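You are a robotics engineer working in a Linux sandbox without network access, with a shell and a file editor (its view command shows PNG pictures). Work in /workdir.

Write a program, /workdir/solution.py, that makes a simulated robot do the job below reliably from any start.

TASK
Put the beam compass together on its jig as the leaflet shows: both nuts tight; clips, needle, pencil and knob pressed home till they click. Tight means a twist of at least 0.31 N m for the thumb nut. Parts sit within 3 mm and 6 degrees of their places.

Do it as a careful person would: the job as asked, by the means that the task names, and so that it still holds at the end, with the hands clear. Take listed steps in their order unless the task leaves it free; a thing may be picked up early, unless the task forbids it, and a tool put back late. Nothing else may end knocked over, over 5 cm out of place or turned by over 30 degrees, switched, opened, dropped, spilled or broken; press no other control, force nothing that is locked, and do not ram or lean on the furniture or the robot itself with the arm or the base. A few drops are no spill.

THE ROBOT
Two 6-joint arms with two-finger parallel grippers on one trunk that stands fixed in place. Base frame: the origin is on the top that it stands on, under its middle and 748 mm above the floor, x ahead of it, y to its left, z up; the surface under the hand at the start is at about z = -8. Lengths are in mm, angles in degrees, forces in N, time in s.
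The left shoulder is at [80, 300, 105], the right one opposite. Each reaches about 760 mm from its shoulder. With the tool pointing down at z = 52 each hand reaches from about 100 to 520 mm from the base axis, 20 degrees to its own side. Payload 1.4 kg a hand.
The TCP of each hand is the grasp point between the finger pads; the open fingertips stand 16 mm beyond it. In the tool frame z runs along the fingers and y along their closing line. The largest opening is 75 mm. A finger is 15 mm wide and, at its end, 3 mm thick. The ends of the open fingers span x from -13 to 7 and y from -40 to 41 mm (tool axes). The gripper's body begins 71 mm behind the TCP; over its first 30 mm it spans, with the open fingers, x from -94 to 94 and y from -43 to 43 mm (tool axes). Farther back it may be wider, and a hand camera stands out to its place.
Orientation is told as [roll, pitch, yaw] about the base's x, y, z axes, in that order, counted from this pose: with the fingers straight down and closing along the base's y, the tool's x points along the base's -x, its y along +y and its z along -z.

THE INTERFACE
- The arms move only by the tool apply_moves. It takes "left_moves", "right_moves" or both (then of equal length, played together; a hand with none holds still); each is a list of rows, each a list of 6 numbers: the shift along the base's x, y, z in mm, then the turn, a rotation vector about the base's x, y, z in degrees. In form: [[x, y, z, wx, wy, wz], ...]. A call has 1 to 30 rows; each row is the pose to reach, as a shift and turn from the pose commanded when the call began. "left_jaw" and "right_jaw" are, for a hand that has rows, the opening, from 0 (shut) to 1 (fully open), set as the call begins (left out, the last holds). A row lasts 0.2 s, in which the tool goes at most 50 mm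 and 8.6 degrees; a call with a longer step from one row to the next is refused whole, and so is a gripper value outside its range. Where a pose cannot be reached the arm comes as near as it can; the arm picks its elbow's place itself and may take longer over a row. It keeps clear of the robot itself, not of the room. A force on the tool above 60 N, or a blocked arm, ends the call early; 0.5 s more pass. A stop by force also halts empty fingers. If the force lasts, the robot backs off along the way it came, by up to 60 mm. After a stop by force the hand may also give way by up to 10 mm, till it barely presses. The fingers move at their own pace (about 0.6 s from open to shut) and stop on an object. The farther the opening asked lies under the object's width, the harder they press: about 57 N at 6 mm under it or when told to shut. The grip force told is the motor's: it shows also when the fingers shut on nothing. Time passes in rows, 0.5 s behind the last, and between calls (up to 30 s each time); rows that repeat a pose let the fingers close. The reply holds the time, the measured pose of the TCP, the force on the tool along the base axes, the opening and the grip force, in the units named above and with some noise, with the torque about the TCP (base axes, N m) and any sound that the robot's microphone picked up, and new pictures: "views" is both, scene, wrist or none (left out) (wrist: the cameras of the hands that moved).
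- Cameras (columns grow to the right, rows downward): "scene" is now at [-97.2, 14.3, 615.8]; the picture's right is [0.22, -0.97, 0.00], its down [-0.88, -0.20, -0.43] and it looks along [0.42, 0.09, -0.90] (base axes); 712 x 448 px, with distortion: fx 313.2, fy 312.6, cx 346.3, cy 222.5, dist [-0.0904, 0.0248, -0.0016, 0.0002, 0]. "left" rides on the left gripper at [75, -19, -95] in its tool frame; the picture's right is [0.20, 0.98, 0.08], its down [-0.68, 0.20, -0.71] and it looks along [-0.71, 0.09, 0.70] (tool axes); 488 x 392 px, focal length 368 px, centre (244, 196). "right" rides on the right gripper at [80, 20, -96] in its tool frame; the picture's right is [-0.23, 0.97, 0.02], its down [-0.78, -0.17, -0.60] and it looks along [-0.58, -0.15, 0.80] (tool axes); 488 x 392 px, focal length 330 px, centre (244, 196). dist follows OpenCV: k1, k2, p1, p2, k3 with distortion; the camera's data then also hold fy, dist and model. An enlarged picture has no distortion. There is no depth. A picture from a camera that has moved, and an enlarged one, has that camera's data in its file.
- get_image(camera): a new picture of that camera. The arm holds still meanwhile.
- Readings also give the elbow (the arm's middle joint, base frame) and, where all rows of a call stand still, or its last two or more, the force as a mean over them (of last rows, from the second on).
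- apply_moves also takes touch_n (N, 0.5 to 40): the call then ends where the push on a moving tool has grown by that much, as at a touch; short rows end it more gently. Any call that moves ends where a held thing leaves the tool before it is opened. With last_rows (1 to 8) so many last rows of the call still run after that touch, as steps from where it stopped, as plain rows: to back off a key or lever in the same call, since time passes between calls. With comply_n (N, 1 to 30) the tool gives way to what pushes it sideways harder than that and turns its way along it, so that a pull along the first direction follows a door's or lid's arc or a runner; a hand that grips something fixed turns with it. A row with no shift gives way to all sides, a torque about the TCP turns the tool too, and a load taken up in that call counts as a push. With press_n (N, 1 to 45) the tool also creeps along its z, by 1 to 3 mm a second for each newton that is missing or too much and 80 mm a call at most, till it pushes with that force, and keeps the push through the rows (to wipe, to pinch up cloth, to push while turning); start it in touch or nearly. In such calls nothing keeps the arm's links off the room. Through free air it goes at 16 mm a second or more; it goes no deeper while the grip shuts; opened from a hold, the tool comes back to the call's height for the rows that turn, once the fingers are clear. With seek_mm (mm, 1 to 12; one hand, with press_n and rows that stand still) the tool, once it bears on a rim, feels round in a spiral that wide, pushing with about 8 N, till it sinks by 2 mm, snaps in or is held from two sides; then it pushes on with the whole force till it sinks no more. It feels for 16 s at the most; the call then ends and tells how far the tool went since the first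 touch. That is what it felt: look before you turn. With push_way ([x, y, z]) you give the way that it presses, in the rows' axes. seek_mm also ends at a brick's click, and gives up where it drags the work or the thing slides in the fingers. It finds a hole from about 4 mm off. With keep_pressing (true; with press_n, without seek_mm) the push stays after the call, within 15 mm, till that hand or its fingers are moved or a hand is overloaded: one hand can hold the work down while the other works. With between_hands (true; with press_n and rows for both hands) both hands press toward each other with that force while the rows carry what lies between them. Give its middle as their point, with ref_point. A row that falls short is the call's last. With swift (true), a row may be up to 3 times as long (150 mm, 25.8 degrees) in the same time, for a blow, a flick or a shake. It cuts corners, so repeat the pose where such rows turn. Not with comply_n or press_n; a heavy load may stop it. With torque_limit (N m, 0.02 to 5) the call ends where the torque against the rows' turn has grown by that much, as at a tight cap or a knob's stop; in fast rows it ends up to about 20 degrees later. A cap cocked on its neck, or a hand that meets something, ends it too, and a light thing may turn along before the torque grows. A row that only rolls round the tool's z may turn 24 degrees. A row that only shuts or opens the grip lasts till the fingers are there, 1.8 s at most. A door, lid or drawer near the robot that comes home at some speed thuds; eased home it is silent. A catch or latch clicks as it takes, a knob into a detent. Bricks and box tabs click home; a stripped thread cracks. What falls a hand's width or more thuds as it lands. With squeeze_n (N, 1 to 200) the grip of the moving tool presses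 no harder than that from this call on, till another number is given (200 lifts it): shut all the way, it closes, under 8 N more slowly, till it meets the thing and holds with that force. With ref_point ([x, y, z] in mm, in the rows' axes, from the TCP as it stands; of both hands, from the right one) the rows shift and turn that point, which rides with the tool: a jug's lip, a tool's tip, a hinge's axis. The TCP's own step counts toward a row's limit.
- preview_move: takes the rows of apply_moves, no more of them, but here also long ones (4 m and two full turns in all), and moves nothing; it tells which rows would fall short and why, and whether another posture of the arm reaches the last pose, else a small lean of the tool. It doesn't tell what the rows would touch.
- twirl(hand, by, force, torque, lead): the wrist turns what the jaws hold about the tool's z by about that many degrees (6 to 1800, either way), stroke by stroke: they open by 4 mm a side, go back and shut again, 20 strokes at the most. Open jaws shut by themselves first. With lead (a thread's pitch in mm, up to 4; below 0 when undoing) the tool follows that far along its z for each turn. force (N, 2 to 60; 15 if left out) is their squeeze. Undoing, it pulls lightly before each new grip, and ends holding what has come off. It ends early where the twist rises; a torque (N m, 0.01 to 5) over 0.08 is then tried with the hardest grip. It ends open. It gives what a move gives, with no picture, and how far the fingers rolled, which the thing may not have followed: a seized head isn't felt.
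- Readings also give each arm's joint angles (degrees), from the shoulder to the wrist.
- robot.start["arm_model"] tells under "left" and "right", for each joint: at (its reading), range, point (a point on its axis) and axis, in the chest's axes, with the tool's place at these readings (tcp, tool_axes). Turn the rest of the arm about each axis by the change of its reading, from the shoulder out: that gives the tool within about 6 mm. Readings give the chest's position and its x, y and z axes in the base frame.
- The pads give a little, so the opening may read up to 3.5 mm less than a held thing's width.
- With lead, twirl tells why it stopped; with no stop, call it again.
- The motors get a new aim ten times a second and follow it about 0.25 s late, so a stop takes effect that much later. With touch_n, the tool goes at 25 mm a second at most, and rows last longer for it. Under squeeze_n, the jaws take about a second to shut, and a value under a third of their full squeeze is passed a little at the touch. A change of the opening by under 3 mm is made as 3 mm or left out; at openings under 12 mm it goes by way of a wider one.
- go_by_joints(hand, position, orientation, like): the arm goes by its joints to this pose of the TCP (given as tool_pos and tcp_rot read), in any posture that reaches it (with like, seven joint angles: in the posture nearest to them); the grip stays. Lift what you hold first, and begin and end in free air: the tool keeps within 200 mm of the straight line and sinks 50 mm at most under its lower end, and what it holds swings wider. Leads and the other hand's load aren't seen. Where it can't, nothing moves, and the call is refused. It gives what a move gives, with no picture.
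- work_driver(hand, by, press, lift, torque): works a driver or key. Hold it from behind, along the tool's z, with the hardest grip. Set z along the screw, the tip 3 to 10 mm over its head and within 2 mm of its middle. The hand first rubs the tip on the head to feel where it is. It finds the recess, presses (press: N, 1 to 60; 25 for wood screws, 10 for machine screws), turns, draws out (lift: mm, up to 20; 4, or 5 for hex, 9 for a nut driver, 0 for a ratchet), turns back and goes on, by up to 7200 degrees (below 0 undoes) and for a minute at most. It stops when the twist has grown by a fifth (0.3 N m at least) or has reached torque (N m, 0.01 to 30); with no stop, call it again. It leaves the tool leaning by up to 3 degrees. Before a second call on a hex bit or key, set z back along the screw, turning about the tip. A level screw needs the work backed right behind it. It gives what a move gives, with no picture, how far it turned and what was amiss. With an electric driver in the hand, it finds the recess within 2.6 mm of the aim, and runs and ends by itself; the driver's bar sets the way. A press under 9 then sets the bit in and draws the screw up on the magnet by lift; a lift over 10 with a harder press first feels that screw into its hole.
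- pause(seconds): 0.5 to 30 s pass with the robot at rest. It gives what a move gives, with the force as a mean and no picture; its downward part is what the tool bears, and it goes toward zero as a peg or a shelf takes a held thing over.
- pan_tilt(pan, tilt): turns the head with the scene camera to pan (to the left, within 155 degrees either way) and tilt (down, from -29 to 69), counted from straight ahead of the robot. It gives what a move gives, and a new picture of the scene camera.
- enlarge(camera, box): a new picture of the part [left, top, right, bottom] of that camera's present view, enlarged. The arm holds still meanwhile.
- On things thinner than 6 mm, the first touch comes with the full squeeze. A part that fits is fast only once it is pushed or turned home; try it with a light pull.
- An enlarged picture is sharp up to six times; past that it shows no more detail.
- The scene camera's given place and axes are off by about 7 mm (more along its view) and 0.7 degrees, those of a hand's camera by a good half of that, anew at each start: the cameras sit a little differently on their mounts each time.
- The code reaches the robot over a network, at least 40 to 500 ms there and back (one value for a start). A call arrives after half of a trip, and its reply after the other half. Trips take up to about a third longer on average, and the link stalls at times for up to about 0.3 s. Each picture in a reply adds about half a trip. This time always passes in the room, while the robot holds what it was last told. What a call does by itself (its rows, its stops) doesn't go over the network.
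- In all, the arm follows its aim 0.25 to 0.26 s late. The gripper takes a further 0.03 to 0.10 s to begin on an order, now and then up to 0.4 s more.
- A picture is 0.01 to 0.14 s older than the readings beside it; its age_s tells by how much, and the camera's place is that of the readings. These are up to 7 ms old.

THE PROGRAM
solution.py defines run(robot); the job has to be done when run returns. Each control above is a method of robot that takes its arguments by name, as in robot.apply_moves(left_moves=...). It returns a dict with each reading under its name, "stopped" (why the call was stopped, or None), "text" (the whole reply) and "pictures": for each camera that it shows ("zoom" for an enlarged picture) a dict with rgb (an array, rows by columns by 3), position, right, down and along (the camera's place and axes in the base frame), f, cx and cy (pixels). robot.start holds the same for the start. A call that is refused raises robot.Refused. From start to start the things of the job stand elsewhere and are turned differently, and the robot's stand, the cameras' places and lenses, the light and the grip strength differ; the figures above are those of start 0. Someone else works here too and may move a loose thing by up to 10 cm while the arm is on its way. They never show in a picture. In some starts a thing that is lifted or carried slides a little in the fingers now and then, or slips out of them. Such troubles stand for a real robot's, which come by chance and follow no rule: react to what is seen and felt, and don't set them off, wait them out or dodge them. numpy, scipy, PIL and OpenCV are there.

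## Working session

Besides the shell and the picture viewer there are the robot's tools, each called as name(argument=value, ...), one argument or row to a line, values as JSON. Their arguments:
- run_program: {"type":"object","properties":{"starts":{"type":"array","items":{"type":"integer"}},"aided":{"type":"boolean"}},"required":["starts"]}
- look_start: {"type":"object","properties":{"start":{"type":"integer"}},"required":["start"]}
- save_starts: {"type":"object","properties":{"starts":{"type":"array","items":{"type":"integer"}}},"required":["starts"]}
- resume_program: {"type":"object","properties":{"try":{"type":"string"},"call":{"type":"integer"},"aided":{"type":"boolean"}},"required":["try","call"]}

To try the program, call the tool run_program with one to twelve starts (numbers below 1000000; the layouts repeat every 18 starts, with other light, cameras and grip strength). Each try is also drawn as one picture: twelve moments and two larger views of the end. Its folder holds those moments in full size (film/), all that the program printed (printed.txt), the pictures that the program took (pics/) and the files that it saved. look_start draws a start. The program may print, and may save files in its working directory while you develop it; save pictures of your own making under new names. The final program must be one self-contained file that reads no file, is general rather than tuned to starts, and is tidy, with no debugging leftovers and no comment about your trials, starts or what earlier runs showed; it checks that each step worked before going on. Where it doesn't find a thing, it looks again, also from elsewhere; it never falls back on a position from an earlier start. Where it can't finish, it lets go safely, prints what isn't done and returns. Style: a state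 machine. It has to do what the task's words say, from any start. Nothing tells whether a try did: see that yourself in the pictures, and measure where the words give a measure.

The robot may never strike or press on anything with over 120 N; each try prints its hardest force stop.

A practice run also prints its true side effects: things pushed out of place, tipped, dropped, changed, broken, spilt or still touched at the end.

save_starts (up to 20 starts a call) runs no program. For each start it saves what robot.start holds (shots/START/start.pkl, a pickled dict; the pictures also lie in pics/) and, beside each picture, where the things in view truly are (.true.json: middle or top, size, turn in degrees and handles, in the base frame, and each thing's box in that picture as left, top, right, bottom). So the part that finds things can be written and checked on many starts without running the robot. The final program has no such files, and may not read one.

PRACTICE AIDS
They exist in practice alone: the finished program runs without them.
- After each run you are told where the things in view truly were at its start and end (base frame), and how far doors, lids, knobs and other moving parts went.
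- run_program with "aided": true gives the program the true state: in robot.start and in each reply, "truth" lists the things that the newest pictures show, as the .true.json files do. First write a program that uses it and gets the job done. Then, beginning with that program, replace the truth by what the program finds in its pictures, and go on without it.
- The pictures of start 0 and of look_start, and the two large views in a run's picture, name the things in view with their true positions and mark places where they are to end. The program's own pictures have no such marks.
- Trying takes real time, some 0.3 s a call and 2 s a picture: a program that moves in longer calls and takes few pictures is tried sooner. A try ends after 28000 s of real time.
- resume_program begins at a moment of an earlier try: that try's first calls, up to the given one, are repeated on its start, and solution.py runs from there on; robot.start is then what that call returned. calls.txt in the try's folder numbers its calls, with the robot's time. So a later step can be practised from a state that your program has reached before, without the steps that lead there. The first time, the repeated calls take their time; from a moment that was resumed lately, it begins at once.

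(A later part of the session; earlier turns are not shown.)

```bash
cd /workdir && cat src/a_geometry.py src/b_shapes.py src/c_parts.py
```

```text
import itertools
import math
from dataclasses import dataclass, field
from functools import lru_cache

import cv2
import numpy as np

cv2.setNumThreads(1)


# --------------------------------------------------------------------------- poses

X, Y, Z = np.eye(3)


def unit(v):
    v = np.asarray(v, float)
    return v / np.maximum(np.linalg.norm(v, axis=-1, keepdims=True), 1e-12)


def length(v):
    return float(np.linalg.norm(v))


def angle_between(a, b):
    return math.degrees(math.acos(np.clip(unit(a) @ unit(b), -1, 1)))


def rotation(vector):
    """Rotation matrix of a rotation vector in degrees."""
    return cv2.Rodrigues(np.radians(np.asarray(vector, float)))[0]


def rotation_vector(matrix):
    skew = np.array([matrix[2, 1] - matrix[1, 2], matrix[0, 2] - matrix[2, 0], matrix[1, 0] - matrix[0, 1]]) / 2
    sine, cosine = length(skew), (np.trace(matrix[:3, :3]) - 1) / 2
    if cosine < -0.99:
        return np.degrees(cv2.Rodrigues(np.ascontiguousarray(matrix[:3, :3]))[0].ravel())
    return np.degrees(skew * (math.atan2(sine, cosine) / sine if sine > 1e-9 else 1))


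def turn_onto(a, b):
    """The shortest turn, as a rotation vector, that takes direction a to direction b."""
    axis = np.cross(a, b)
    if length(axis) < 1e-9:
        axis = np.cross(a, X if abs(a[0]) < 0.9 * length(a) else Y)
    return unit(axis) * angle_between(a, b)


def frame(position=(0, 0, 0), turn=(0, 0, 0)):
    """A pose from a position and either a rotation vector or a rotation matrix."""
    pose = np.eye(4)
    pose[:3, :3] = turn if np.ndim(turn) == 2 else rotation(turn)
    pose[:3, 3] = position
    return pose


def inverse(pose):
    return frame(-pose[:3, :3].T @ pose[:3, 3], pose[:3, :3].T)


def carry(pose, points):
    return np.asarray(points, float) @ pose[:3, :3].T + pose[:3, 3]


def moved(pose, shift=(0, 0, 0), turn=(0, 0, 0)):
    """The pose shifted, and turned about its own origin, both in the outer axes."""
    return frame(pose[:3, 3] + shift, rotation(turn) @ pose[:3, :3])


def step_between(start, goal):
    """Shift and turn (six numbers) that take one pose to another."""
    return np.r_[goal[:3, 3] - start[:3, 3], rotation_vector(goal[:3, :3] @ start[:3, :3].T)]


def blend(start, goal, share):
    step = step_between(start, goal) * share
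    return moved(start, step[:3], step[3:])


# --------------------------------------------------------------------------- arm kinematics

HANDS = ("left", "right")
ARM_FOOT = {"left": np.array([60.0, 300.0, 105.0]), "right": np.array([60.0, -300.0, 105.0])}
LINKS = np.array([[0, 0, 0], [20, 0, 0], [0, 0, 264], [245, 0, 60], [0, 0, -74], [0, 0, 0]], float)
JOINT_AXES = (2, 1, 1, 1, 0, 2)
JOINT_RANGE = np.array([[-145, 145], [-88, 118], [-88, 85], [-178, -2], [-88, 88], [-118, 118]], float)
FINGERS_DOWN = np.diag([-1.0, 1.0, -1.0])
WRIST_TO_TOOL = frame((-44, 0, -166.3), FINGERS_DOWN)


def link_frames(hand, joints):
    """Frames of the six links and of the tool, (..., 7, 4, 4), for joint angles (..., 6)."""
    joints = np.radians(joints)
    steps = np.zeros(joints.shape + (4, 4)) + np.eye(4)
    steps[..., :3, 3] = LINKS
    pose, frames = frame(ARM_FOOT[hand]), []
    for k, axis in enumerate(JOINT_AXES):
        i, j = (axis + 1) % 3, (axis + 2) % 3
        step = steps[..., k, :, :]
        step[..., i, i] = step[..., j, j] = np.cos(joints[..., k])
        step[..., j, i] = np.sin(joints[..., k])
        step[..., i, j] = -step[..., j, i]
        pose = pose @ step
        frames.append(pose)
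    return np.stack(frames + [pose @ WRIST_TO_TOOL], axis=-3)


def tool_pose(hand, joints):
    return link_frames(hand, joints)[..., 6, :, :]


def joints_for(hand, poses):
    """Joint angles (elbow up) for tool poses, and by how many degrees they keep within their ranges."""
    wrist = poses @ inverse(WRIST_TO_TOOL)
    x, y, z = np.moveaxis(wrist[..., :3, 3] - ARM_FOOT[hand], -1, 0)
    swing = np.arctan2(y, x)
    cos, sin = np.cos(swing)[..., None], np.sin(swing)[..., None]
    ahead = cos * wrist[..., 0, :3] + sin * wrist[..., 1, :3]
    aside = cos * wrist[..., 1, :3] - sin * wrist[..., 0, :3]
    pitch = np.arctan2(ahead[..., 2], wrist[..., 2, 2])
    lean = -np.arcsin(np.clip(aside[..., 2], -1, 1))
    roll = np.arctan2(aside[..., 0], aside[..., 1])
    out = np.hypot(x, y) - LINKS[1, 0] - LINKS[4, 2] * np.sin(pitch)
    up = z - LINKS[4, 2] * np.cos(pitch)
    upper, fore, span = LINKS[2, 2], length(LINKS[3]), np.hypot(out, up)
    shoulder = np.arctan2(out, up) - np.arccos(np.clip((upper**2 + span**2 - fore**2) / (2 * upper * span), -1, 1))
    elbow = np.arctan2(out - upper * np.sin(shoulder), up - upper * np.cos(shoulder)) - math.atan2(*LINKS[3, ::2])
    joints = np.degrees(np.stack([swing, shoulder, elbow - shoulder, pitch - elbow, lean, roll], axis=-1))
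    margin = np.minimum(joints - JOINT_RANGE[:, 0], JOINT_RANGE[:, 1] - joints).min(axis=-1)
    return joints, np.minimum(margin, (upper + fore - span) / 2)


# --------------------------------------------------------------------------- shapes

ROUND_SIDES = 20


class Solid:
    """A convex body, lofted through rings of corners. Of a rounded one only the contour shows."""

    def __init__(self, rings, paint, rounded=False):
        rings = np.asarray(rings, float)
        self.rings, self.paint, self.rounded = rings, paint, rounded
        self.corners = rings.reshape(-1, 3)
        following = np.roll(rings, -1, axis=1)
        middle = self.corners.mean(axis=0)
        sides = unit(np.cross(following[1:] - rings[:-1], rings[1:] - following[:-1]))
        sides *= np.sign(np.sum(sides * (rings[:-1] - middle), axis=-1, keepdims=True))
        caps = unit([np.cross(rings[k], following[k]).sum(axis=0) for k in (0, -1)])
        caps *= np.sign(np.sum(caps * (rings[[0, -1], 0] - middle), axis=-1, keepdims=True))
        self.normals = np.vstack([sides.reshape(-1, 3), caps])
        self.offsets = (self.corners @ self.normals.T).max(axis=0)
        bands = np.concatenate([np.broadcast_to(caps[0], sides[:1].shape), sides,
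                                np.broadcast_to(caps[1], sides[:1].shape)])
        around = np.stack([rings, following, bands[:-1], bands[1:]], axis=-2)
        along = np.stack([rings[:-1], rings[1:], sides, np.roll(sides, 1, axis=1)], axis=-2)
        self.edges = np.vstack([around.reshape(-1, 4, 3), along.reshape(-1, 4, 3)])
        low, high = self.corners.min(axis=0), self.corners.max(axis=0)
        self.middle, self.half = np.float32((low + high) / 2), np.float32((high - low) / 2)

    def mirrored(self, axis):
        return Solid(self.rings * (1 - 2 * axis), self.paint, self.rounded)

    def distance(self, points):
        """Distance from the box or, for a body of revolution, the cylinder around the solid."""
        x, y, z = (np.abs(points[:, k] - self.middle[k]) for k in range(3))
        if self.rings.shape[1] >= ROUND_SIDES:
            gaps = np.array([np.hypot(x, y) - self.half[0], z - self.half[2]])
        else:
            gaps = np.array([x, y, z]) - self.half[:, None]
        return np.linalg.norm(np.maximum(gaps, 0), axis=0) + np.minimum(gaps.max(axis=0), 0)


def rectangle(xs, ys, z):
    (x0, x1), (y0, y1) = [(-v, v) if np.isscalar(v) else v for v in (xs, ys)]
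    return [(x0, y0, z), (x1, y0, z), (x1, y1, z), (x0, y1, z)]


def circle(radius, z, at=(0, 0), sides=ROUND_SIDES):
    angles = np.arange(sides) * 2 * np.pi / sides
    radius *= 1 + (np.pi / sides) ** 2 / 3
    return np.c_[at[0] + radius * np.cos(angles), at[1] + radius * np.sin(angles), np.full(sides, z)]


def box(xs, ys, zs, paint):
    return Solid([rectangle(xs, ys, z) for z in zs], paint)


def turned(profile, paint, at=(0, 0), sides=ROUND_SIDES, rounded=False):
    """A convex body of revolution from (radius, height) pairs."""
    return Solid([circle(radius, z, at, sides) for radius, z in profile], paint, rounded)


class Shape:
    """Convex solids joined to one thing, with points along its edges. Mouths are the rims of its bores."""

    def __init__(self, solids, mouths=(), spacing=1.5):
        self.solids, self.spacing = solids, spacing
        self.corners = np.vstack([solid.corners for solid in solids])
        self.low, self.high = self.corners.min(axis=0), self.corners.max(axis=0)
        self.middle, self.radius = (self.low + self.high) / 2, length(self.high - self.low) / 2
        self.normals = np.vstack([solid.normals for solid in solids]).astype(np.float32)
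        self.offsets = np.concatenate([solid.offsets for solid in solids]).astype(np.float32)
        self.starts = np.cumsum([0] + [len(solid.offsets) for solid in solids[:-1]])
        groups = [solid.edges for solid in solids]
        groups += [np.stack(np.broadcast_arrays(ring, np.roll(ring, -1, axis=0), facing, facing), axis=1)
                   for ring, facing in mouths]
        edges = np.vstack(groups)
        owner = np.repeat(np.arange(len(groups)), [len(group) for group in groups])
        counts = self.sample_counts(np.linalg.norm(edges[:, 1] - edges[:, 0], axis=1), spacing)
        share = np.concatenate([(np.arange(n) + 0.5) / n for n in counts])[:, None]
        start, end, face_a, face_b = np.repeat(edges, counts, axis=0).transpose(1, 0, 2)
        points = start + share * (end - start)
        keep = self.exposed(points, face_a, face_b)
        self.points, self.tangents = points[keep], unit(end - start)[keep]
        self.face_a, self.face_b, owner = face_a[keep], face_b[keep], np.repeat(owner, counts)[keep]
        self.level_a, self.level_b = (np.sum(face * self.points, axis=1) for face in (self.face_a, self.face_b))
        self.sharp = (np.sum(self.face_a * self.face_b, axis=1) < 0.87) | (owner >= len(solids))
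        self.sharp &= ~np.isin(owner, [k for k, solid in enumerate(solids) if solid.rounded])
        self.paints = np.array([solid.paint for solid in solids] + [solids[0].paint] * len(mouths))[owner]

    @staticmethod
    def sample_counts(lengths, spacing):
        return np.maximum(1, np.round(lengths / spacing)).astype(int)

    def exposed(self, points, face_a, face_b):
        """Edge points that are neither buried in the shape nor on a flat seam between two solids."""
        keep = self.clearance(points) > -0.02
        open_side = np.zeros(len(points), bool)
        for face, other in ((face_a, face_b), (face_b, face_a)):
            across = other - face * np.sum(face * other, axis=1, keepdims=True)
            onward = unit(across) * (np.linalg.norm(across, axis=1, keepdims=True) > 1e-6)
            open_side |= self.clearance(points - 0.1 * onward + 0.1 * face) > 0
            keep &= ~((self.clearance(points + 0.3 * onward - 0.02 * face) < 0)
                      & (self.clearance(points + 0.3 * onward + 0.02 * face) > 0) & onward.any(axis=1))
        return keep & open_side

    def clearance(self, points):
        """A lower bound of each point's distance from the shape, below zero inside it."""
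        heights = self.normals @ np.asarray(points, np.float32).T - self.offsets[:, None]
        return np.min([part.max(axis=0) for part in np.split(heights, self.starts[1:])], axis=0)

    def hides(self, eye, points, grown=-0.1):
        """Whether the shape, grown by so much, stands between the eye and each point."""
        room = (self.offsets + grown - self.normals @ eye).astype(np.float32)[:, None]
        slope = self.normals @ (points - eye).astype(np.float32).T
        slope[slope == 0] = 1e-9
        cut = room / slope
        enter, leave = np.where(slope < 0, cut, 0), np.where(slope > 0, cut, 1)
        hidden = np.zeros(len(points), bool)
        for a, b in zip(self.starts, np.r_[self.starts[1:], len(room)]):
            hidden |= enter[a:b].max(axis=0) < np.minimum(leave[a:b].min(axis=0), 1)
        return hidden

    def edges_facing(self, eye):
        """Indices of the edge points that face the eye, and which of them lie on a contour."""
        front_a, front_b = self.face_a @ eye > self.level_a, self.face_b @ eye > self.level_b
        index = np.flatnonzero((front_a != front_b) | (front_a & self.sharp))
        return index, (front_a != front_b)[index]


def thinned(items, most):
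    return items if len(items) <= most else items[np.linspace(0, len(items) - 1, most).astype(int)]


# --------------------------------------------------------------------------- the kit, in mm at its nominal size

def with_mirror(axis, *solids):
    return [*solids, *(solid.mirrored(axis) for solid in solids)]


def slab(xs, ys, zs, paint):
    """A board with eased upper edges."""
    return Solid([rectangle(xs, ys, zs[0]), rectangle(xs, ys, zs[1] - 0.85),
                  rectangle(xs - 0.85, (ys[0] + 0.85, ys[1] - 0.85), zs[1])], paint, rounded=True)


def jig_shape():
    solids = [slab(149.8, (-69.7, 39.5), (6.2, 21.8), "walnut")]
    solids += with_mirror(X, Solid([rectangle((130.7, 143.1), 9.9, 21.8), rectangle((130.7, 143.1), 9.9, 84),
                                    rectangle((135, 143.1), 9.9, 88)], "pine"))
    for x, paint in ((-75, "blue"), (75, "orange")):
        rim = (56.2, 63.2)
        solids += [box((x - 17.9, x + 17.9), 17.9, (21.8, 56.2), "pine"),
                   box((x - 17.9, x - 12.42), 12.42, rim, paint), box((x + 12.42, x + 17.9), 12.42, rim, paint),
                   *with_mirror(Y, box((x - 17.9, x + 17.9), (12.42, 17.9), rim, paint))]
    return Shape(solids, spacing=1.2)


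def head_shape(paint):
    def prong_ring(radius, z):
        angles = np.linspace(math.asin(3.28 / radius), math.pi - math.asin(3.28 / radius), 9)
        return np.c_[radius * np.cos(angles), radius * np.sin(angles), np.full(9, z)]

    prong = Solid([prong_ring(8.9, 21.5), prong_ring(8.9, 52.8), prong_ring(7.85, 55)], paint)
    return Shape([box(12, 12, (0, 21.5), paint), *with_mirror(Y, prong), box(5.9, (-25, -12), (9.4, 21.5), paint),
                  turned([(8.92, 3.2), (8.92, 21.5)], paint, (0, -30.1))],
                 [(circle(4.7, 21.5, (0, -30.1)), Z)], spacing=1)


def beam_shape():
    return Shape([box(130, 3, (0, 11.75), "steel"), box(104.5, 3, (11.75, 16), "steel"),
                  *with_mirror(X, box((119.45, 130), 3, (11.75, 16), "steel"))], spacing=1)


def pad_shape():
    return Shape([box(9.16, 2.95, (0, 8), "brass"), *with_mirror(X, box((9.16, 16), 7.05, (0, 8), "brass"))],
                 spacing=0.7)


def nut_shape():
    return Shape([turned([(16, 0), (16, 14)], "black", sides=32)],
                 [(circle(9.33, 14, sides=32), Z), (circle(9.33, 0, sides=32), -Z)], spacing=0.8)


def clip_shape():
    leg = Solid([rectangle(7, (4.46, 8), 0), rectangle(7, (3.26, 8), 1.2), rectangle(7, (3.26, 8), 10.2)], "red")
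    return Shape([box(6.8, 7.8, (10.2, 20), "red"), *with_mirror(Y, leg)], spacing=0.7)


def needle_shape():
    return Shape([turned([(0.2, 0), (3.4, 16), (3.4, 52.8)], "steel"), turned([(6, 52.8), (6, 96.7)], "steel"),
                  turned([(3.35, 96.7), (3.35, 108.6)], "steel")], spacing=1)


def pencil_shape():
    return Shape([turned([(0.2, 0), (3.34, 18.8), (3.34, 52.8)], "purple"), turned([(6, 52.8), (6, 95.7)], "brass"),
                  turned([(3.35, 95.7), (3.35, 119)], "purple")], spacing=1)


def knob_shape():
    return Shape([turned([(9, 0), (9, 12.9)], "brown"),
                  turned([(8.8, 12.9), (12, 16.1), (12, 24.2), (10, 27.8), (0.5, 29.5)], "brown", rounded=True)],
                 [(circle(4.7, 0), -Z)], spacing=0.8)


def beam_board_shape():
    cradle = [box((37.6, 61.6), (84.5, 95.1), (8, 17.3), "pine"), box((37.6, 46.1), (84.5, 95.1), (17.3, 26), "pine"),
              box((53.1, 61.6), (84.5, 95.1), (17.3, 26), "pine")]
    holders = [turned([(10.8, 8), (10.8, 64)], "pine", (x, -117.1)) for x in (-47.3, 3.2)]
    return Shape([slab(75, (-142.5, 142.5), (1, 8), "pine"), *holders, *with_mirror(Y, *cradle)], spacing=1.5)


@dataclass(eq=False)
class Kind:
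    """What is known of a sort of thing.

    rests: (turn, span) for each way in which it can lie, the span being the yaw after which it looks the same.
    grips: (point, closing axis, width, reach): the fingertips end so far beyond the point that they pinch.
    twins: turns about its middle that leave it looking the same; a round thing also may spin about its z.
    """
    shape: Shape
    rests: list
    grips: list = field(default_factory=list)
    twins: list = field(default_factory=list)
    round: bool = False
    scaled: bool = True

    def resting(self, turn, yaw, spot, size):
        """The pose in which the thing, so turned, has its middle over the spot and its lowest point at that height."""
        axes = rotation(Z * yaw) @ rotation(turn)
        offset = axes @ self.shape.middle * (1, 1, 0) + Z * (self.shape.corners @ axes[2]).min()
        return frame(np.asarray(spot) - offset * size, axes)


def all_round(height, width, reach, step=15):
    return [((0, 0, height), rotation(Z * yaw) @ Y, width, reach) for yaw in range(0, 180, step)]


def head_kind(paint):
    grips = [((0, 0, 42), rotation(Z * yaw) @ Y, 17.8, 12) for yaw in range(-60, 61, 15)]
    grips += [((0, 0, 42), X, 16.6, 12), ((0, 0, 15), X, 24, 6)]
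    rests = [(UPRIGHT, 360), ((0, 90, 0), 360), ((0, -90, 0), 360), ((-92, 0, 0), 360), ((140, 0, 0), 360)]
    return Kind(head_shape(paint), rests, grips)


UPRIGHT = (0, 0, 0)
JIG = Kind(jig_shape(), [(UPRIGHT, 360)])
BEAM_BOARD = Kind(beam_board_shape(), [(UPRIGHT, 360)])
LEAFLET = Kind(Shape([box(210, 148.5, (-3, 0), "paper")], spacing=5), [((62, 0, 0), 360)], scaled=False)
NEEDLE_HEAD, PENCIL_HEAD = head_kind("blue"), head_kind("orange")
BEAM = Kind(beam_shape(), [(UPRIGHT, 180), ((90, 0, 0), 360), ((180, 0, 0), 180)],
            [((x, 0, 9), Y, 6, 6.5) for x in (0, -20, 20, -40, 40)], [(0, 0, 180)])
PAD = Kind(pad_shape(), [(UPRIGHT, 180), ((90, 0, 0), 180)], [((0, 0, 4.5), X, 32, 3.5)],
           [(0, 0, 180), (0, 180, 0), (180, 0, 0)])
NUT = Kind(nut_shape(), [(UPRIGHT, 1), ((30, 0, 0), 360), ((90, 0, 0), 180)], all_round(8, 32, 5.5),
           [(180, 0, 0)], round=True)
CLIP = Kind(clip_shape(), [((0, 90, 0), 360), ((90, 0, 0), 360), (UPRIGHT, 180), ((180, 0, 0), 180)],
            [((0, 0, 12), Y, 16, 4), ((0, 0, 14), X, 14, 4)], [(0, 0, 180)])
NEEDLE = Kind(needle_shape(), [(UPRIGHT, 1), ((90, 0, 0), 360)], all_round(80, 12, 10), round=True)
PENCIL = Kind(pencil_shape(), [(UPRIGHT, 1), ((90, 0, 0), 360)], all_round(80, 12, 10), round=True)
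KNOB = Kind(knob_shape(), [((84, 0, 0), 360), (UPRIGHT, 1), ((180, 0, 0), 1)], all_round(20, 24, 6), round=True)


# --------------------------------------------------------------------------- the robot's own body

FINGER_SECTIONS = (((-84, 6.3), (4.6, 28.6), -71), ((-54.75, 6.2), (2.57, 18.9), -39.5),
                   ((-29.5, 5.9), (0.61, 7.53), -11.55), ((-6.15, 5.84), (-0.2, 2.98), 14.5),
                   ((-4.6, 5), (0.5, 2.2), 15.8))
FINGERTIP, WIDEST_OPENING = 16.0, 75.0


def finger_solids(opening, side):
    rings = [(np.array(rectangle(*section)) + Y * opening / 2) * (1, side, 1) for section in FINGER_SECTIONS]
    return [Solid(pair, "black", rounded=True) for pair in zip(rings, rings[1:])]


FINGERS = {side: Shape(finger_solids(0, side), spacing=20) for side in (-1, 1)}
CAMERA_BODY = Shape([box(16, 16, (-30, -1), "black")], spacing=20)
ARM_BODY = {
    1: Shape([box(40, 40, (-30, 300), "paper")], spacing=50),
    2: Shape([box((-30, 275), 38, (15, 95), "paper")], spacing=50),
    3: Shape([box((-35, 70), 35, (-105, 30), "black")], spacing=50),
    6: Shape([box((-94, 14), 43, (-101, -71), "black"), turned([(33, -185), (33, -101)], "black", (-44, 0))],
             spacing=50),
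}
```

```bash
cd /workdir && cat src/d_vision.py src/e_belief.py
```

```text
# --------------------------------------------------------------------------- finding shapes in pictures

PAINTS = {  # ranges of hue, saturation and brightness
    "red": ((-14, 10), (0.30, 1), (40, 999)),
    "orange": ((12, 32), (0.37, 1), (50, 999)),
    "blue": ((-142, -115), (0.18, 1), (15, 999)),
    "purple": ((-108, -75), (0.09, 0.3), (40, 999)),
    "brass": ((27, 50), (0.25, 0.55), (40, 999)),
    "brown": ((10, 26), (0.17, 0.36), (40, 150)),
    "walnut": ((8, 29), (0.18, 0.38), (50, 170)),
    "pine": ((20, 42), (0.10, 0.3), (90, 999)),
    "steel": ((-180, 180), (0, 0.07), (75, 999)),
    "black": ((-180, 180), (0, 0.1), (0, 58)),
    "paper": ((-180, 180), (0, 0.08), (140, 999)),
}
OPPONENT = np.float32([[0.33, 0.33, 0.33], [1, -1, 0], [-0.4, -0.4, 0.8]])
CHROMA = np.float32([[1, -0.5, -0.5], [0, 0.866, -0.866], [1, 1, 1]])
DIRECTIONS = 8


def hue_saturation_brightness(rgb):
    a, b, total = cv2.split(cv2.transform(rgb, CHROMA))
    return np.degrees(np.arctan2(b, a)), cv2.magnitude(a, b) / (total + 12), np.maximum.reduce(cv2.split(rgb))


def likeness(colours, paint):
    """From 0 to 1: how well hue, saturation and brightness suit a paint."""
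    result = 1
    for value, (low, high), ramp in zip(colours, PAINTS[paint], (7, 0.06, 25)):
        result = result * np.clip(1 - np.maximum(low - value, value - high) / ramp, 0, 1)
    return result


class Picture:
    """A picture without distortion, balanced to the camera's white."""

    def __init__(self, camera, data, white, mount):
        self.camera, self.rgb, self.white = camera, data["rgb"], np.float32(white)
        self.mount = mount
        self.focal, self.centre = data["f"], np.array([data["cx"], data["cy"]]) - 0.5
        self.size = np.array(self.rgb.shape[1::-1])

    def project(self, points):
        return points[..., :2] / np.maximum(points[..., 2:], 1) * self.focal + self.centre

    def slopes(self, points, directions, origin):
        """How far points move along directions in the picture as their shape shifts, and turns about the origin."""
        shift = np.c_[directions, -np.sum(directions * points[:, :2], axis=1) / points[:, 2]]
        shift *= self.focal / points[:, 2:]
        return np.c_[shift, np.radians(np.cross(points - origin, shift))]

    @lru_cache(maxsize=6)
    def blurred(self, step):
        return cv2.GaussianBlur(cv2.transform(np.float32(self.rgb), np.diag(1 / self.white)), (0, 0), 0.55 * step)

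    @lru_cache(maxsize=2)
    def cues(self, step, paints):
        """Reduced maps, from 0 to 100: edges of each direction, then likeness to each paint, then unlikeness."""
        small = cv2.resize(self.blurred(step), None, fx=1 / step, fy=1 / step, interpolation=cv2.INTER_LINEAR)
        image = cv2.transform(small, OPPONENT)
        across, down = cv2.Sobel(image, -1, 1, 0) / 4, cv2.Sobel(image, -1, 0, 1) / 4
        xx, xy, yy = (cv2.transform(a * b, np.ones((1, 3))) / (image[..., 0] + 30) ** 2
                      for a, b in ((across, across), (across, down), (down, down)))
        maps = []
        for angle in np.arange(DIRECTIONS) * math.pi / DIRECTIONS:
            cos, sin = math.cos(angle), math.sin(angle)
            energy = np.maximum(3 * (cos * cos * xx + 2 * cos * sin * xy + sin * sin * yy) - 2 * (xx + yy), 0)
            maps.append(energy / (energy + 0.15 ** 2))
        colours = hue_saturation_brightness(small)
        alike = [likeness(colours, paint) for paint in paints]
        return np.uint8(np.array(maps + alike + [1 - each for each in alike]) * 100)


class Outline:
    """The edge points of a shape that a picture should show, with their outward normals in the picture."""

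    def __init__(self, picture, shape, pose, screens, most):
        index, contour = shape.edges_facing(inverse(pose)[:3, 3])
        points = carry(pose, shape.points[index])
        inside = np.all(np.abs(picture.project(points) - picture.size / 2) < picture.size / 2 - 4, axis=1)
        inside = np.flatnonzero(inside & (points[:, 2] > 25))
        chosen = tried = thinned(inside, 2 * most)
        chosen = chosen[~shape.hides(inverse(pose)[:3, 3], shape.points[index[chosen]])]
        unscreened = len(chosen)
        for screen, seen_from, grown in screens:
            chosen = chosen[~screen.hides(seen_from[:3, 3], carry(seen_from, points[chosen]), grown)]
        self.share = len(inside) / max(len(index), 1) * len(chosen) / max(unscreened, 1)
        self.extent = len(chosen) * len(inside) / max(len(tried), 1) * shape.spacing
        chosen = thinned(chosen, most)
        index, self.contour, self.points = index[chosen], contour[chosen], points[chosen]
        self.pixels, self.paints = picture.project(self.points), shape.paints[index]
        along, outward = (picture.project(self.points + 0.1 * way @ pose[:3, :3].T) - self.pixels
                          for way in (shape.tangents[index], shape.face_a[index] + shape.face_b[index]))
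        self.normals = unit(along[:, ::-1] * (-1, 1))
        self.normals[np.sum(self.normals * outward, axis=1) < 0] *= -1

    def __len__(self):
        return len(self.points)

    def steps_across(self, picture, reach):
        """Offsets and weights of the colour steps across each edge, and how well the colour inside each suits."""
        step = max(1.0, round(reach / 5) / 2)
        offsets = np.arange(-math.ceil(reach / step) - 3, math.ceil(reach / step) + 4) * step
        line = self.pixels[:, None] + offsets[:, None] * self.normals[:, None]
        aside = 1.5 * step * (self.normals[:, ::-1] * (1, -1))[:, None]
        rows = [cv2.remap(picture.blurred(step), np.float32(line + k * aside), None, cv2.INTER_LINEAR,
                          borderMode=cv2.BORDER_REPLICATE) for k in (-1, 0, 1)]
        mean = sum(rows) / 3
        colours, suits = np.array(hue_saturation_brightness(mean)), np.zeros(mean.shape[:2])
        for paint in set(self.paints):
            suits[self.paints == paint] = likeness(colours[:, self.paints == paint], paint)
        profile = cv2.transform(mean, OPPONENT)
        change = np.linalg.norm(profile[:, 3:-1] - profile[:, 1:-3], axis=2)
        sideways = np.linalg.norm(cv2.transform(rows[2] - rows[0], OPPONENT), axis=2)[:, 3:-3] / 1.5
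        before, here, after = change[:, :-2], change[:, 1:-1], change[:, 2:]
        exact = np.clip((before - after) / np.minimum(2 * (before - 2 * here + after), -1e-6), -0.5, 0.5)
        energy = np.maximum(here ** 2 - 2 * sideways ** 2, 0) / (profile[:, 3:-3, 0] + 30) ** 2
        weights = ((here > before) & (here >= after)) * energy / (energy + 0.08 ** 2)
        mirrors = np.isin(self.paints, ("steel", "brass", "pine"))[:, None]
        weights *= 1 - np.where(mirrors, 0.4, 0.8) * (1 - suits[:, :-6])
        return offsets[3:-3] + step * exact, weights, suits[:, :-6]


@dataclass
class Sighting:
    """A shape's pose before the camera, what the picture tells about it, and how well it bears it out."""
    pose: np.ndarray
    information: np.ndarray
    pull: np.ndarray
    edges: float
    colour: float
    share: float
    surprise: float

    @property
    def score(self):
        return self.edges * (0.6 + 0.4 * self.colour) - 0.003 * self.surprise


def grain(picture, shape, pose):
    """The size, in pixels, of the cells in which a shape is searched."""
    millimetres = np.clip(shape.radius / 14, 1.1, 2.5 if shape.radius < 200 else 5)
    return max(1.5, round(2 * millimetres * picture.focal / max(carry(pose, shape.middle)[2], shape.radius, 60)) / 2)


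def slid(picture, pose, doubt, anchor, pixel):
    """The likeliest pose, given the doubt about it, that puts the anchor point on the pixel."""
    for _ in range(2):
        point = carry(pose, anchor)
        slopes = picture.slopes(np.array([point, point]), np.eye(2), pose[:3, 3])
        step = doubt @ slopes.T @ np.linalg.solve(slopes @ doubt @ slopes.T, pixel - picture.project(point))
        pose = moved(pose, step[:3], step[3:])
    return pose


def search(picture, shape, poses, doubt, reach, screens=(), taken=()):
    """Slides each pose over the picture, by up to reach pixels, avoiding taken areas. Gives (score, pose), best first."""
    step = grain(picture, shape, poses[0])
    cells, paints = math.ceil(reach / step), sorted(set(shape.paints))
    maps = picture.cues(step, tuple(paints)).copy()
    for layer, area in itertools.product(maps, taken):
        cv2.fillConvexPoly(layer, cv2.convexHull(np.int32(area / step)), 20)
    maps = np.pad(maps, ((0, 0), (cells + 3,) * 2, (cells + 3,) * 2), constant_values=20)
    windows = np.lib.stride_tricks.sliding_window_view(maps, (2 * cells + 1,) * 2, axis=(1, 2))

    def mean_of(layer, pixels):
        column, row = np.int32((pixels + 0.5) / step + 3).T
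        return windows[layer, row, column].sum(axis=0, dtype=np.uint16) / np.float32(100 * max(len(row), 1))

    found = []
    for pose in poses:
        outline = Outline(picture, shape, pose, screens, 100)
        if len(outline) < 12:
            continue
        direction = np.int32(np.round(np.arctan2(*outline.normals.T[::-1]) / math.pi * DIRECTIONS)) % DIRECTIONS
        rim = thinned(np.flatnonzero(outline.contour), 40)
        layer, offset = DIRECTIONS + np.searchsorted(paints, outline.paints[rim]), 1.3 * step * outline.normals[rim]
        scores = (0.6 * mean_of(direction, outline.pixels) + 0.28 * mean_of(layer, outline.pixels[rim] - offset)
                  + 0.12 * mean_of(layer + len(paints), outline.pixels[rim] + offset))
        _, best, _, cell = cv2.minMaxLoc(scores)
        anchor = outline.points.mean(axis=0)
        pixel = picture.project(anchor) + (np.array(cell) - cells) * step
        found.append((best, slid(picture, pose, doubt, carry(inverse(pose), anchor), pixel)))
    return sorted(found, key=lambda each: -each[0])


def fit(picture, shape, pose, expected, doubt, screens=()):
    """Draws the shape's edges onto the picture's, starting at pose and held by the doubt about the expected pose."""
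    stiffness = np.linalg.inv(doubt)
    widest = 2.2 * grain(picture, shape, pose)
    for reach in np.geomspace(max(widest, 4), max(widest / 8, 2.5), 4):
        outline = Outline(picture, shape, pose, screens, 250)
        if len(outline) < 12:
            return None
        offsets, weights, suits = outline.steps_across(picture, reach)
        per_mm = picture.focal / outline.points[:, 2].mean()
        trust = np.where(outline.contour, 1, 0.5)
        trust *= min(outline.extent * per_mm / 8, len(outline), 40) / trust.sum()
        # The seventh unknown is how much fatter the thing looks than its model.
        slopes = np.c_[picture.slopes(outline.points, outline.normals, pose[:3, 3]), outline.contour]
        prior = np.pad(stiffness, (0, 1))
        prior[6, 6] = 1 / (0.2 + 0.04 * per_mm) ** 2
        noise, step, astray = 0.5 ** 2 + (0.08 * per_mm) ** 2, np.zeros(7), np.r_[step_between(expected, pose), 0]
        for width in np.geomspace(reach / 2, max(reach / 6, 0.7), 6):
            near = weights * np.exp(-0.5 * ((offsets - (slopes @ step)[:, None]) / width) ** 2)
            total = near.sum(axis=1) + 1e-9
            aim, backing = (near * offsets).sum(axis=1) / total, total / (total + 0.25) / 0.8
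            weighed = slopes.T * backing * trust / max(noise, width ** 2 / 2)
            step = np.linalg.solve(weighed @ slopes + prior, weighed @ aim - prior @ astray)
        pose = moved(pose, step[:3], step[3:6])
    joint = weighed @ slopes
    information = joint[:6, :6] - np.outer(joint[:6, 6], joint[6, :6]) / (joint[6, 6] + prior[6, 6])
    astray = step_between(expected, pose)
    colour = suits[np.arange(len(outline)), np.abs(offsets - (slopes @ step)[:, None]).argmin(axis=1)]
    return Sighting(pose, information, stiffness @ astray, np.average(backing, weights=trust),
                    np.average(colour, weights=trust), outline.share, astray @ stiffness @ astray)


def track(picture, shape, expected, doubt, screens):
    """The best sighting of a shape near its expected pose, or None where too little of it is in view."""
    outline = Outline(picture, shape, expected, screens, 60)
    if len(outline) < 12:
        return None
    anchor, step = outline.points.mean(axis=0), grain(picture, shape, expected)
    shift = picture.slopes(np.array([anchor, anchor]), np.eye(2), expected[:3, 3])
    reach = 3.5 * math.sqrt(np.linalg.eigvalsh(shift @ doubt @ shift.T)[-1])
    rest = doubt - doubt @ shift.T @ np.linalg.solve(shift @ doubt @ shift.T, shift @ doubt)
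    slopes = picture.slopes(outline.points, outline.normals, expected[:3, 3])
    warps = np.sqrt(np.abs(np.linalg.eigvals(rest @ slopes.T @ slopes / len(slopes))))
    starts = [expected]
    if reach > 1.5 * step or warps.max() > 0.5 * step:
        count = int(min(np.prod(1 + 2.5 * warps / step), 60))
        draws = np.random.default_rng(0).multivariate_normal(np.zeros(6), 1.5 * rest, count, check_valid="ignore")
        poses = [expected] + [moved(expected, draw[:3], draw[3:]) for draw in draws]
        starts += [pose for _, pose in search(picture, shape, poses, doubt, min(reach, 40 * step), screens)[:2]]
    sightings = [fit(picture, shape, start, expected, doubt, screens) for start in starts]
    return max(filter(None, sightings), key=lambda each: each.score, default=None)


# --------------------------------------------------------------------------- where everything is believed to be

LINK_MASSES = ((1, 1.47, (0, 0, 132)), (2, 0.98, (122, 0, 54)), (3, 0.47, (0, 0, -55)), (4, 0.4, (0, 0, 0)),
               (5, 0.7, (0, 0, -75)))
BACKLASH = np.array([0.13, 0.03, 0.01, 0.11, 0.15, 0.2])
JOINT_PLAY = np.array([0.08, 0.05, 0.06, 0.1, 0.12, 0.16])


@dataclass(eq=False)
class Thing:
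    """A thing's pose counts from its carrier: a hand, another thing, or with none the base frame."""
    name: str
    kind: Kind
    carrier: object = None
    pose: np.ndarray = None


def spread(shift, turn):
    """Covariance of a pose from standard deviations in mm and degrees, each one number or three."""
    return np.diag(np.r_[np.broadcast_to(shift, 3), np.broadcast_to(turn, 3)] ** 2.0)


def twists(pose):
    """Maps a small shift and turn in the pose's own axes to the same motion about the base frame's origin."""
    axes, matrix = pose[:3, :3], np.zeros((6, 6))
    matrix[:3, :3] = matrix[3:, 3:] = axes
    matrix[:3, 3:] = np.radians(np.cross(pose[:3, 3], axes.T).T)
    return matrix


def turned_spread(axes, covariance):
    both = np.kron(np.eye(2), axes)
    return both @ covariance @ both.T


class Belief:
    """One Kalman filter over the kit's size, the errors of the arms and cameras, and the poses of all things."""

    def __init__(self, things):
        self.things, self.slots, self.joints, self.links, self.placed = things, {}, {}, {}, {}
        unknowns = [("scale", [0.045], 1), ("scene", [5, 5, 9, 0.6, 0.6, 0.6], 0)]
        for hand in HANDS:
            unknowns += [((hand, "foot"), [5, 5, 5, 0.8, 0.8, 0.1], 0), ((hand, "joints"), [1.5, 1.5, 2, 3, 2, 3], 0),
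                         ((hand, "sag"), [0, 0.06, 0.08, 0.3, 0.4, 0], [0, 0.05, 0.1, 0.2, 0.7, 0]),
                         ((hand, "play"), JOINT_PLAY, 0), ((hand, "camera"), [2.6, 2.6, 4.6, 0.35, 0.35, 0.35], 0)]
        unknowns += [(thing, np.ones(6), 0) for thing in things]
        self.values = np.concatenate([np.broadcast_to(value, len(sigma)) for _, sigma, value in unknowns]) * 1.0
        self.covariance = np.diag(np.concatenate([sigma for _, sigma, _ in unknowns]) ** 2)
        for (name, sigma, _), end in zip(unknowns, np.cumsum([len(sigma) for _, sigma, _ in unknowns])):
            self.slots[name] = slice(end - len(sigma), end)

    @property
    def scale(self):
        return self.values[0]

    def size(self, thing):
        return self.scale if thing.kind.scaled else 1.0

    def located(self):
        return [thing for thing in self.things if thing.pose is not None]

    def loosen(self, name, covariance):
        self.covariance[self.slots[name], self.slots[name]] += covariance

    def read_joints(self, hand, joints):
        """Takes new joint readings. The farther the arm went, the more of its small errors are forgotten."""
        travel = np.abs(joints - self.joints.get(hand, joints))
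        if hand in self.joints and travel.max() < 0.12:
            return
        self.joints[hand], self.placed = joints, {}
        self.links[hand] = np.clip(self.links.get(hand, joints), joints - BACKLASH, joints + BACKLASH)
        slot, kept = self.slots[hand, "play"], 0.9 * np.exp(-travel / 4 - travel.max() / 30)
        self.values[slot] *= kept
        self.covariance[slot] *= kept[:, None]
        self.covariance[:, slot] *= kept
        self.loosen((hand, "play"), np.diag((1 - kept ** 2) * JOINT_PLAY ** 2))
        self.loosen((hand, "joints"), np.diag(travel * 0.006 ** 2))
        self.loosen((hand, "foot"), spread(0.02, 0.001) * travel.max())

    def corrected(self, pose, slopes, name):
        """A pose with one of the filter's corrections applied, and its twist per unit of each unknown."""
        slot, slopes = self.slots[name], slopes + np.zeros((6, len(self.values)))
        pose = pose @ frame(self.values[slot][:3], self.values[slot][3:])
        slopes[:, slot] = twists(pose)
        return pose, slopes

    def true_tool(self, hand, joints):
        frames, load = link_frames(hand, joints), np.zeros(6)
        for link, mass, middle in LINK_MASSES:
            lever = carry(frames[link], middle) - frames[:6, :3, 3]
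            axes = frames[np.arange(6), :3, JOINT_AXES]
            load[:link + 1] += 0.00981 * mass * (axes[:, 1] * lever[:, 0] - axes[:, 0] * lever[:, 1])[:link + 1]
        offset, sag, play = (self.slots[hand, name] for name in ("joints", "sag", "play"))
        upright = frame(ARM_FOOT[hand])
        foot, slopes = self.corrected(upright, 0, (hand, "foot"))
        joints = joints + self.values[offset] + self.values[sag] * load + self.values[play]
        frames = foot @ inverse(upright) @ link_frames(hand, joints)
        axes = frames[np.arange(6), :3, JOINT_AXES]
        slopes[:, offset] = slopes[:, play] = np.vstack([np.radians(np.cross(frames[:6, :3, 3], axes)).T, axes.T])
        slopes[:, sag] = slopes[:, offset] * load
        return frames[6], slopes

    def place(self, what):
        """Pose and slopes of a hand's tool or of a thing."""
        if what not in self.placed:
            if what is None:
                self.placed[what] = np.eye(4), np.zeros((6, len(self.values)))
            elif what in HANDS:
                self.placed[what] = self.true_tool(what, self.links[what])
            else:
                pose, slopes = self.place(what.carrier)
                self.placed[what] = self.corrected(pose @ what.pose, slopes, what)
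        return self.placed[what]

    def pose(self, what):
        return self.place(what)[0]

    def camera(self, name, mount):
        """Pose and slopes of a camera; its mount is the pose that is read, on the tool or in the base frame."""
        if name == "scene":
            return self.corrected(mount, 0, name)
        pose, slopes = self.place(name)
        return self.corrected(pose @ mount, slopes, (name, "camera"))

    def joints_to_reach(self, hand, goal):
        """The joint readings at which the tool truly stands at the goal, and their margin."""
        read = goal
        for _ in range(3):
            joints, _ = joints_for(hand, read)
            read = goal @ inverse(self.true_tool(hand, joints)[0]) @ tool_pose(hand, joints)
        return joints_for(hand, read)

    def put(self, thing, pose, covariance, carrier=None):
        """Starts afresh with a thing; pose and covariance are in the carrier's axes."""
        slot = self.slots[thing]
        thing.carrier, thing.pose, self.placed = carrier, pose, {}
        self.values[slot] = self.covariance[slot] = self.covariance[:, slot] = 0
        self.loosen(thing, turned_spread(pose[:3, :3].T, covariance))

    def hand_over(self, thing, carrier):
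        """Lets a thing ride with another carrier from now on."""
        (pose, slopes), (base, base_slopes) = self.place(thing), self.place(carrier)
        change = np.eye(len(self.values))
        change[self.slots[thing]] = np.linalg.solve(twists(pose), slopes - base_slopes)
        self.covariance = change @ self.covariance @ change.T
        self.values[self.slots[thing]] = 0
        thing.carrier, thing.pose, self.placed = carrier, inverse(base) @ pose, {}

    def relative(self, viewer, what):
        """A thing or tool as seen from a viewer's pose and slopes, in units of its nominal size, with slopes."""
        (eye, eye_slopes), (pose, slopes) = viewer, self.place(what)
        seen = inverse(eye) @ pose
        slopes = np.linalg.solve(twists(frame(pose[:3, 3], eye[:3, :3])), slopes - eye_slopes)
        if what not in HANDS and what.kind.scaled:
            seen[:3, 3] /= self.scale
            slopes[:3, 0] -= seen[:3, 3]
            slopes[:3] /= self.scale
        return seen, slopes

    def doubt(self, slopes):
        return slopes @ self.covariance @ slopes.T

    def absorb(self, predict, sighting):
        """Takes in a sighting; predict gives the pose that it is about, with slopes, by the present values."""
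        soften = np.linalg.inv(np.eye(6) + sighting.information @ spread(0.05, 0.03))
        information, pull, before = soften @ sighting.information, soften @ sighting.pull, self.values
        for _ in range(3):
            seen, slopes = predict()
            gain = self.covariance @ slopes.T @ np.linalg.inv(np.eye(6) + information @ self.doubt(slopes))
            news = step_between(seen, sighting.pose) + slopes @ (self.values - before)
            values = before + gain @ (information @ news + pull)
            change, self.values, self.placed = np.abs(values - self.values).max(), values, {}
            if change < 0.5:
                break
        self.covariance = self.covariance - gain @ information @ slopes @ self.covariance
        self.covariance = (self.covariance + self.covariance.T) / 2
        for thing in self.located():
            slot = self.slots[thing]
            thing.pose = thing.pose @ frame(self.values[slot][:3], self.values[slot][3:])
            self.values[slot] = 0
```

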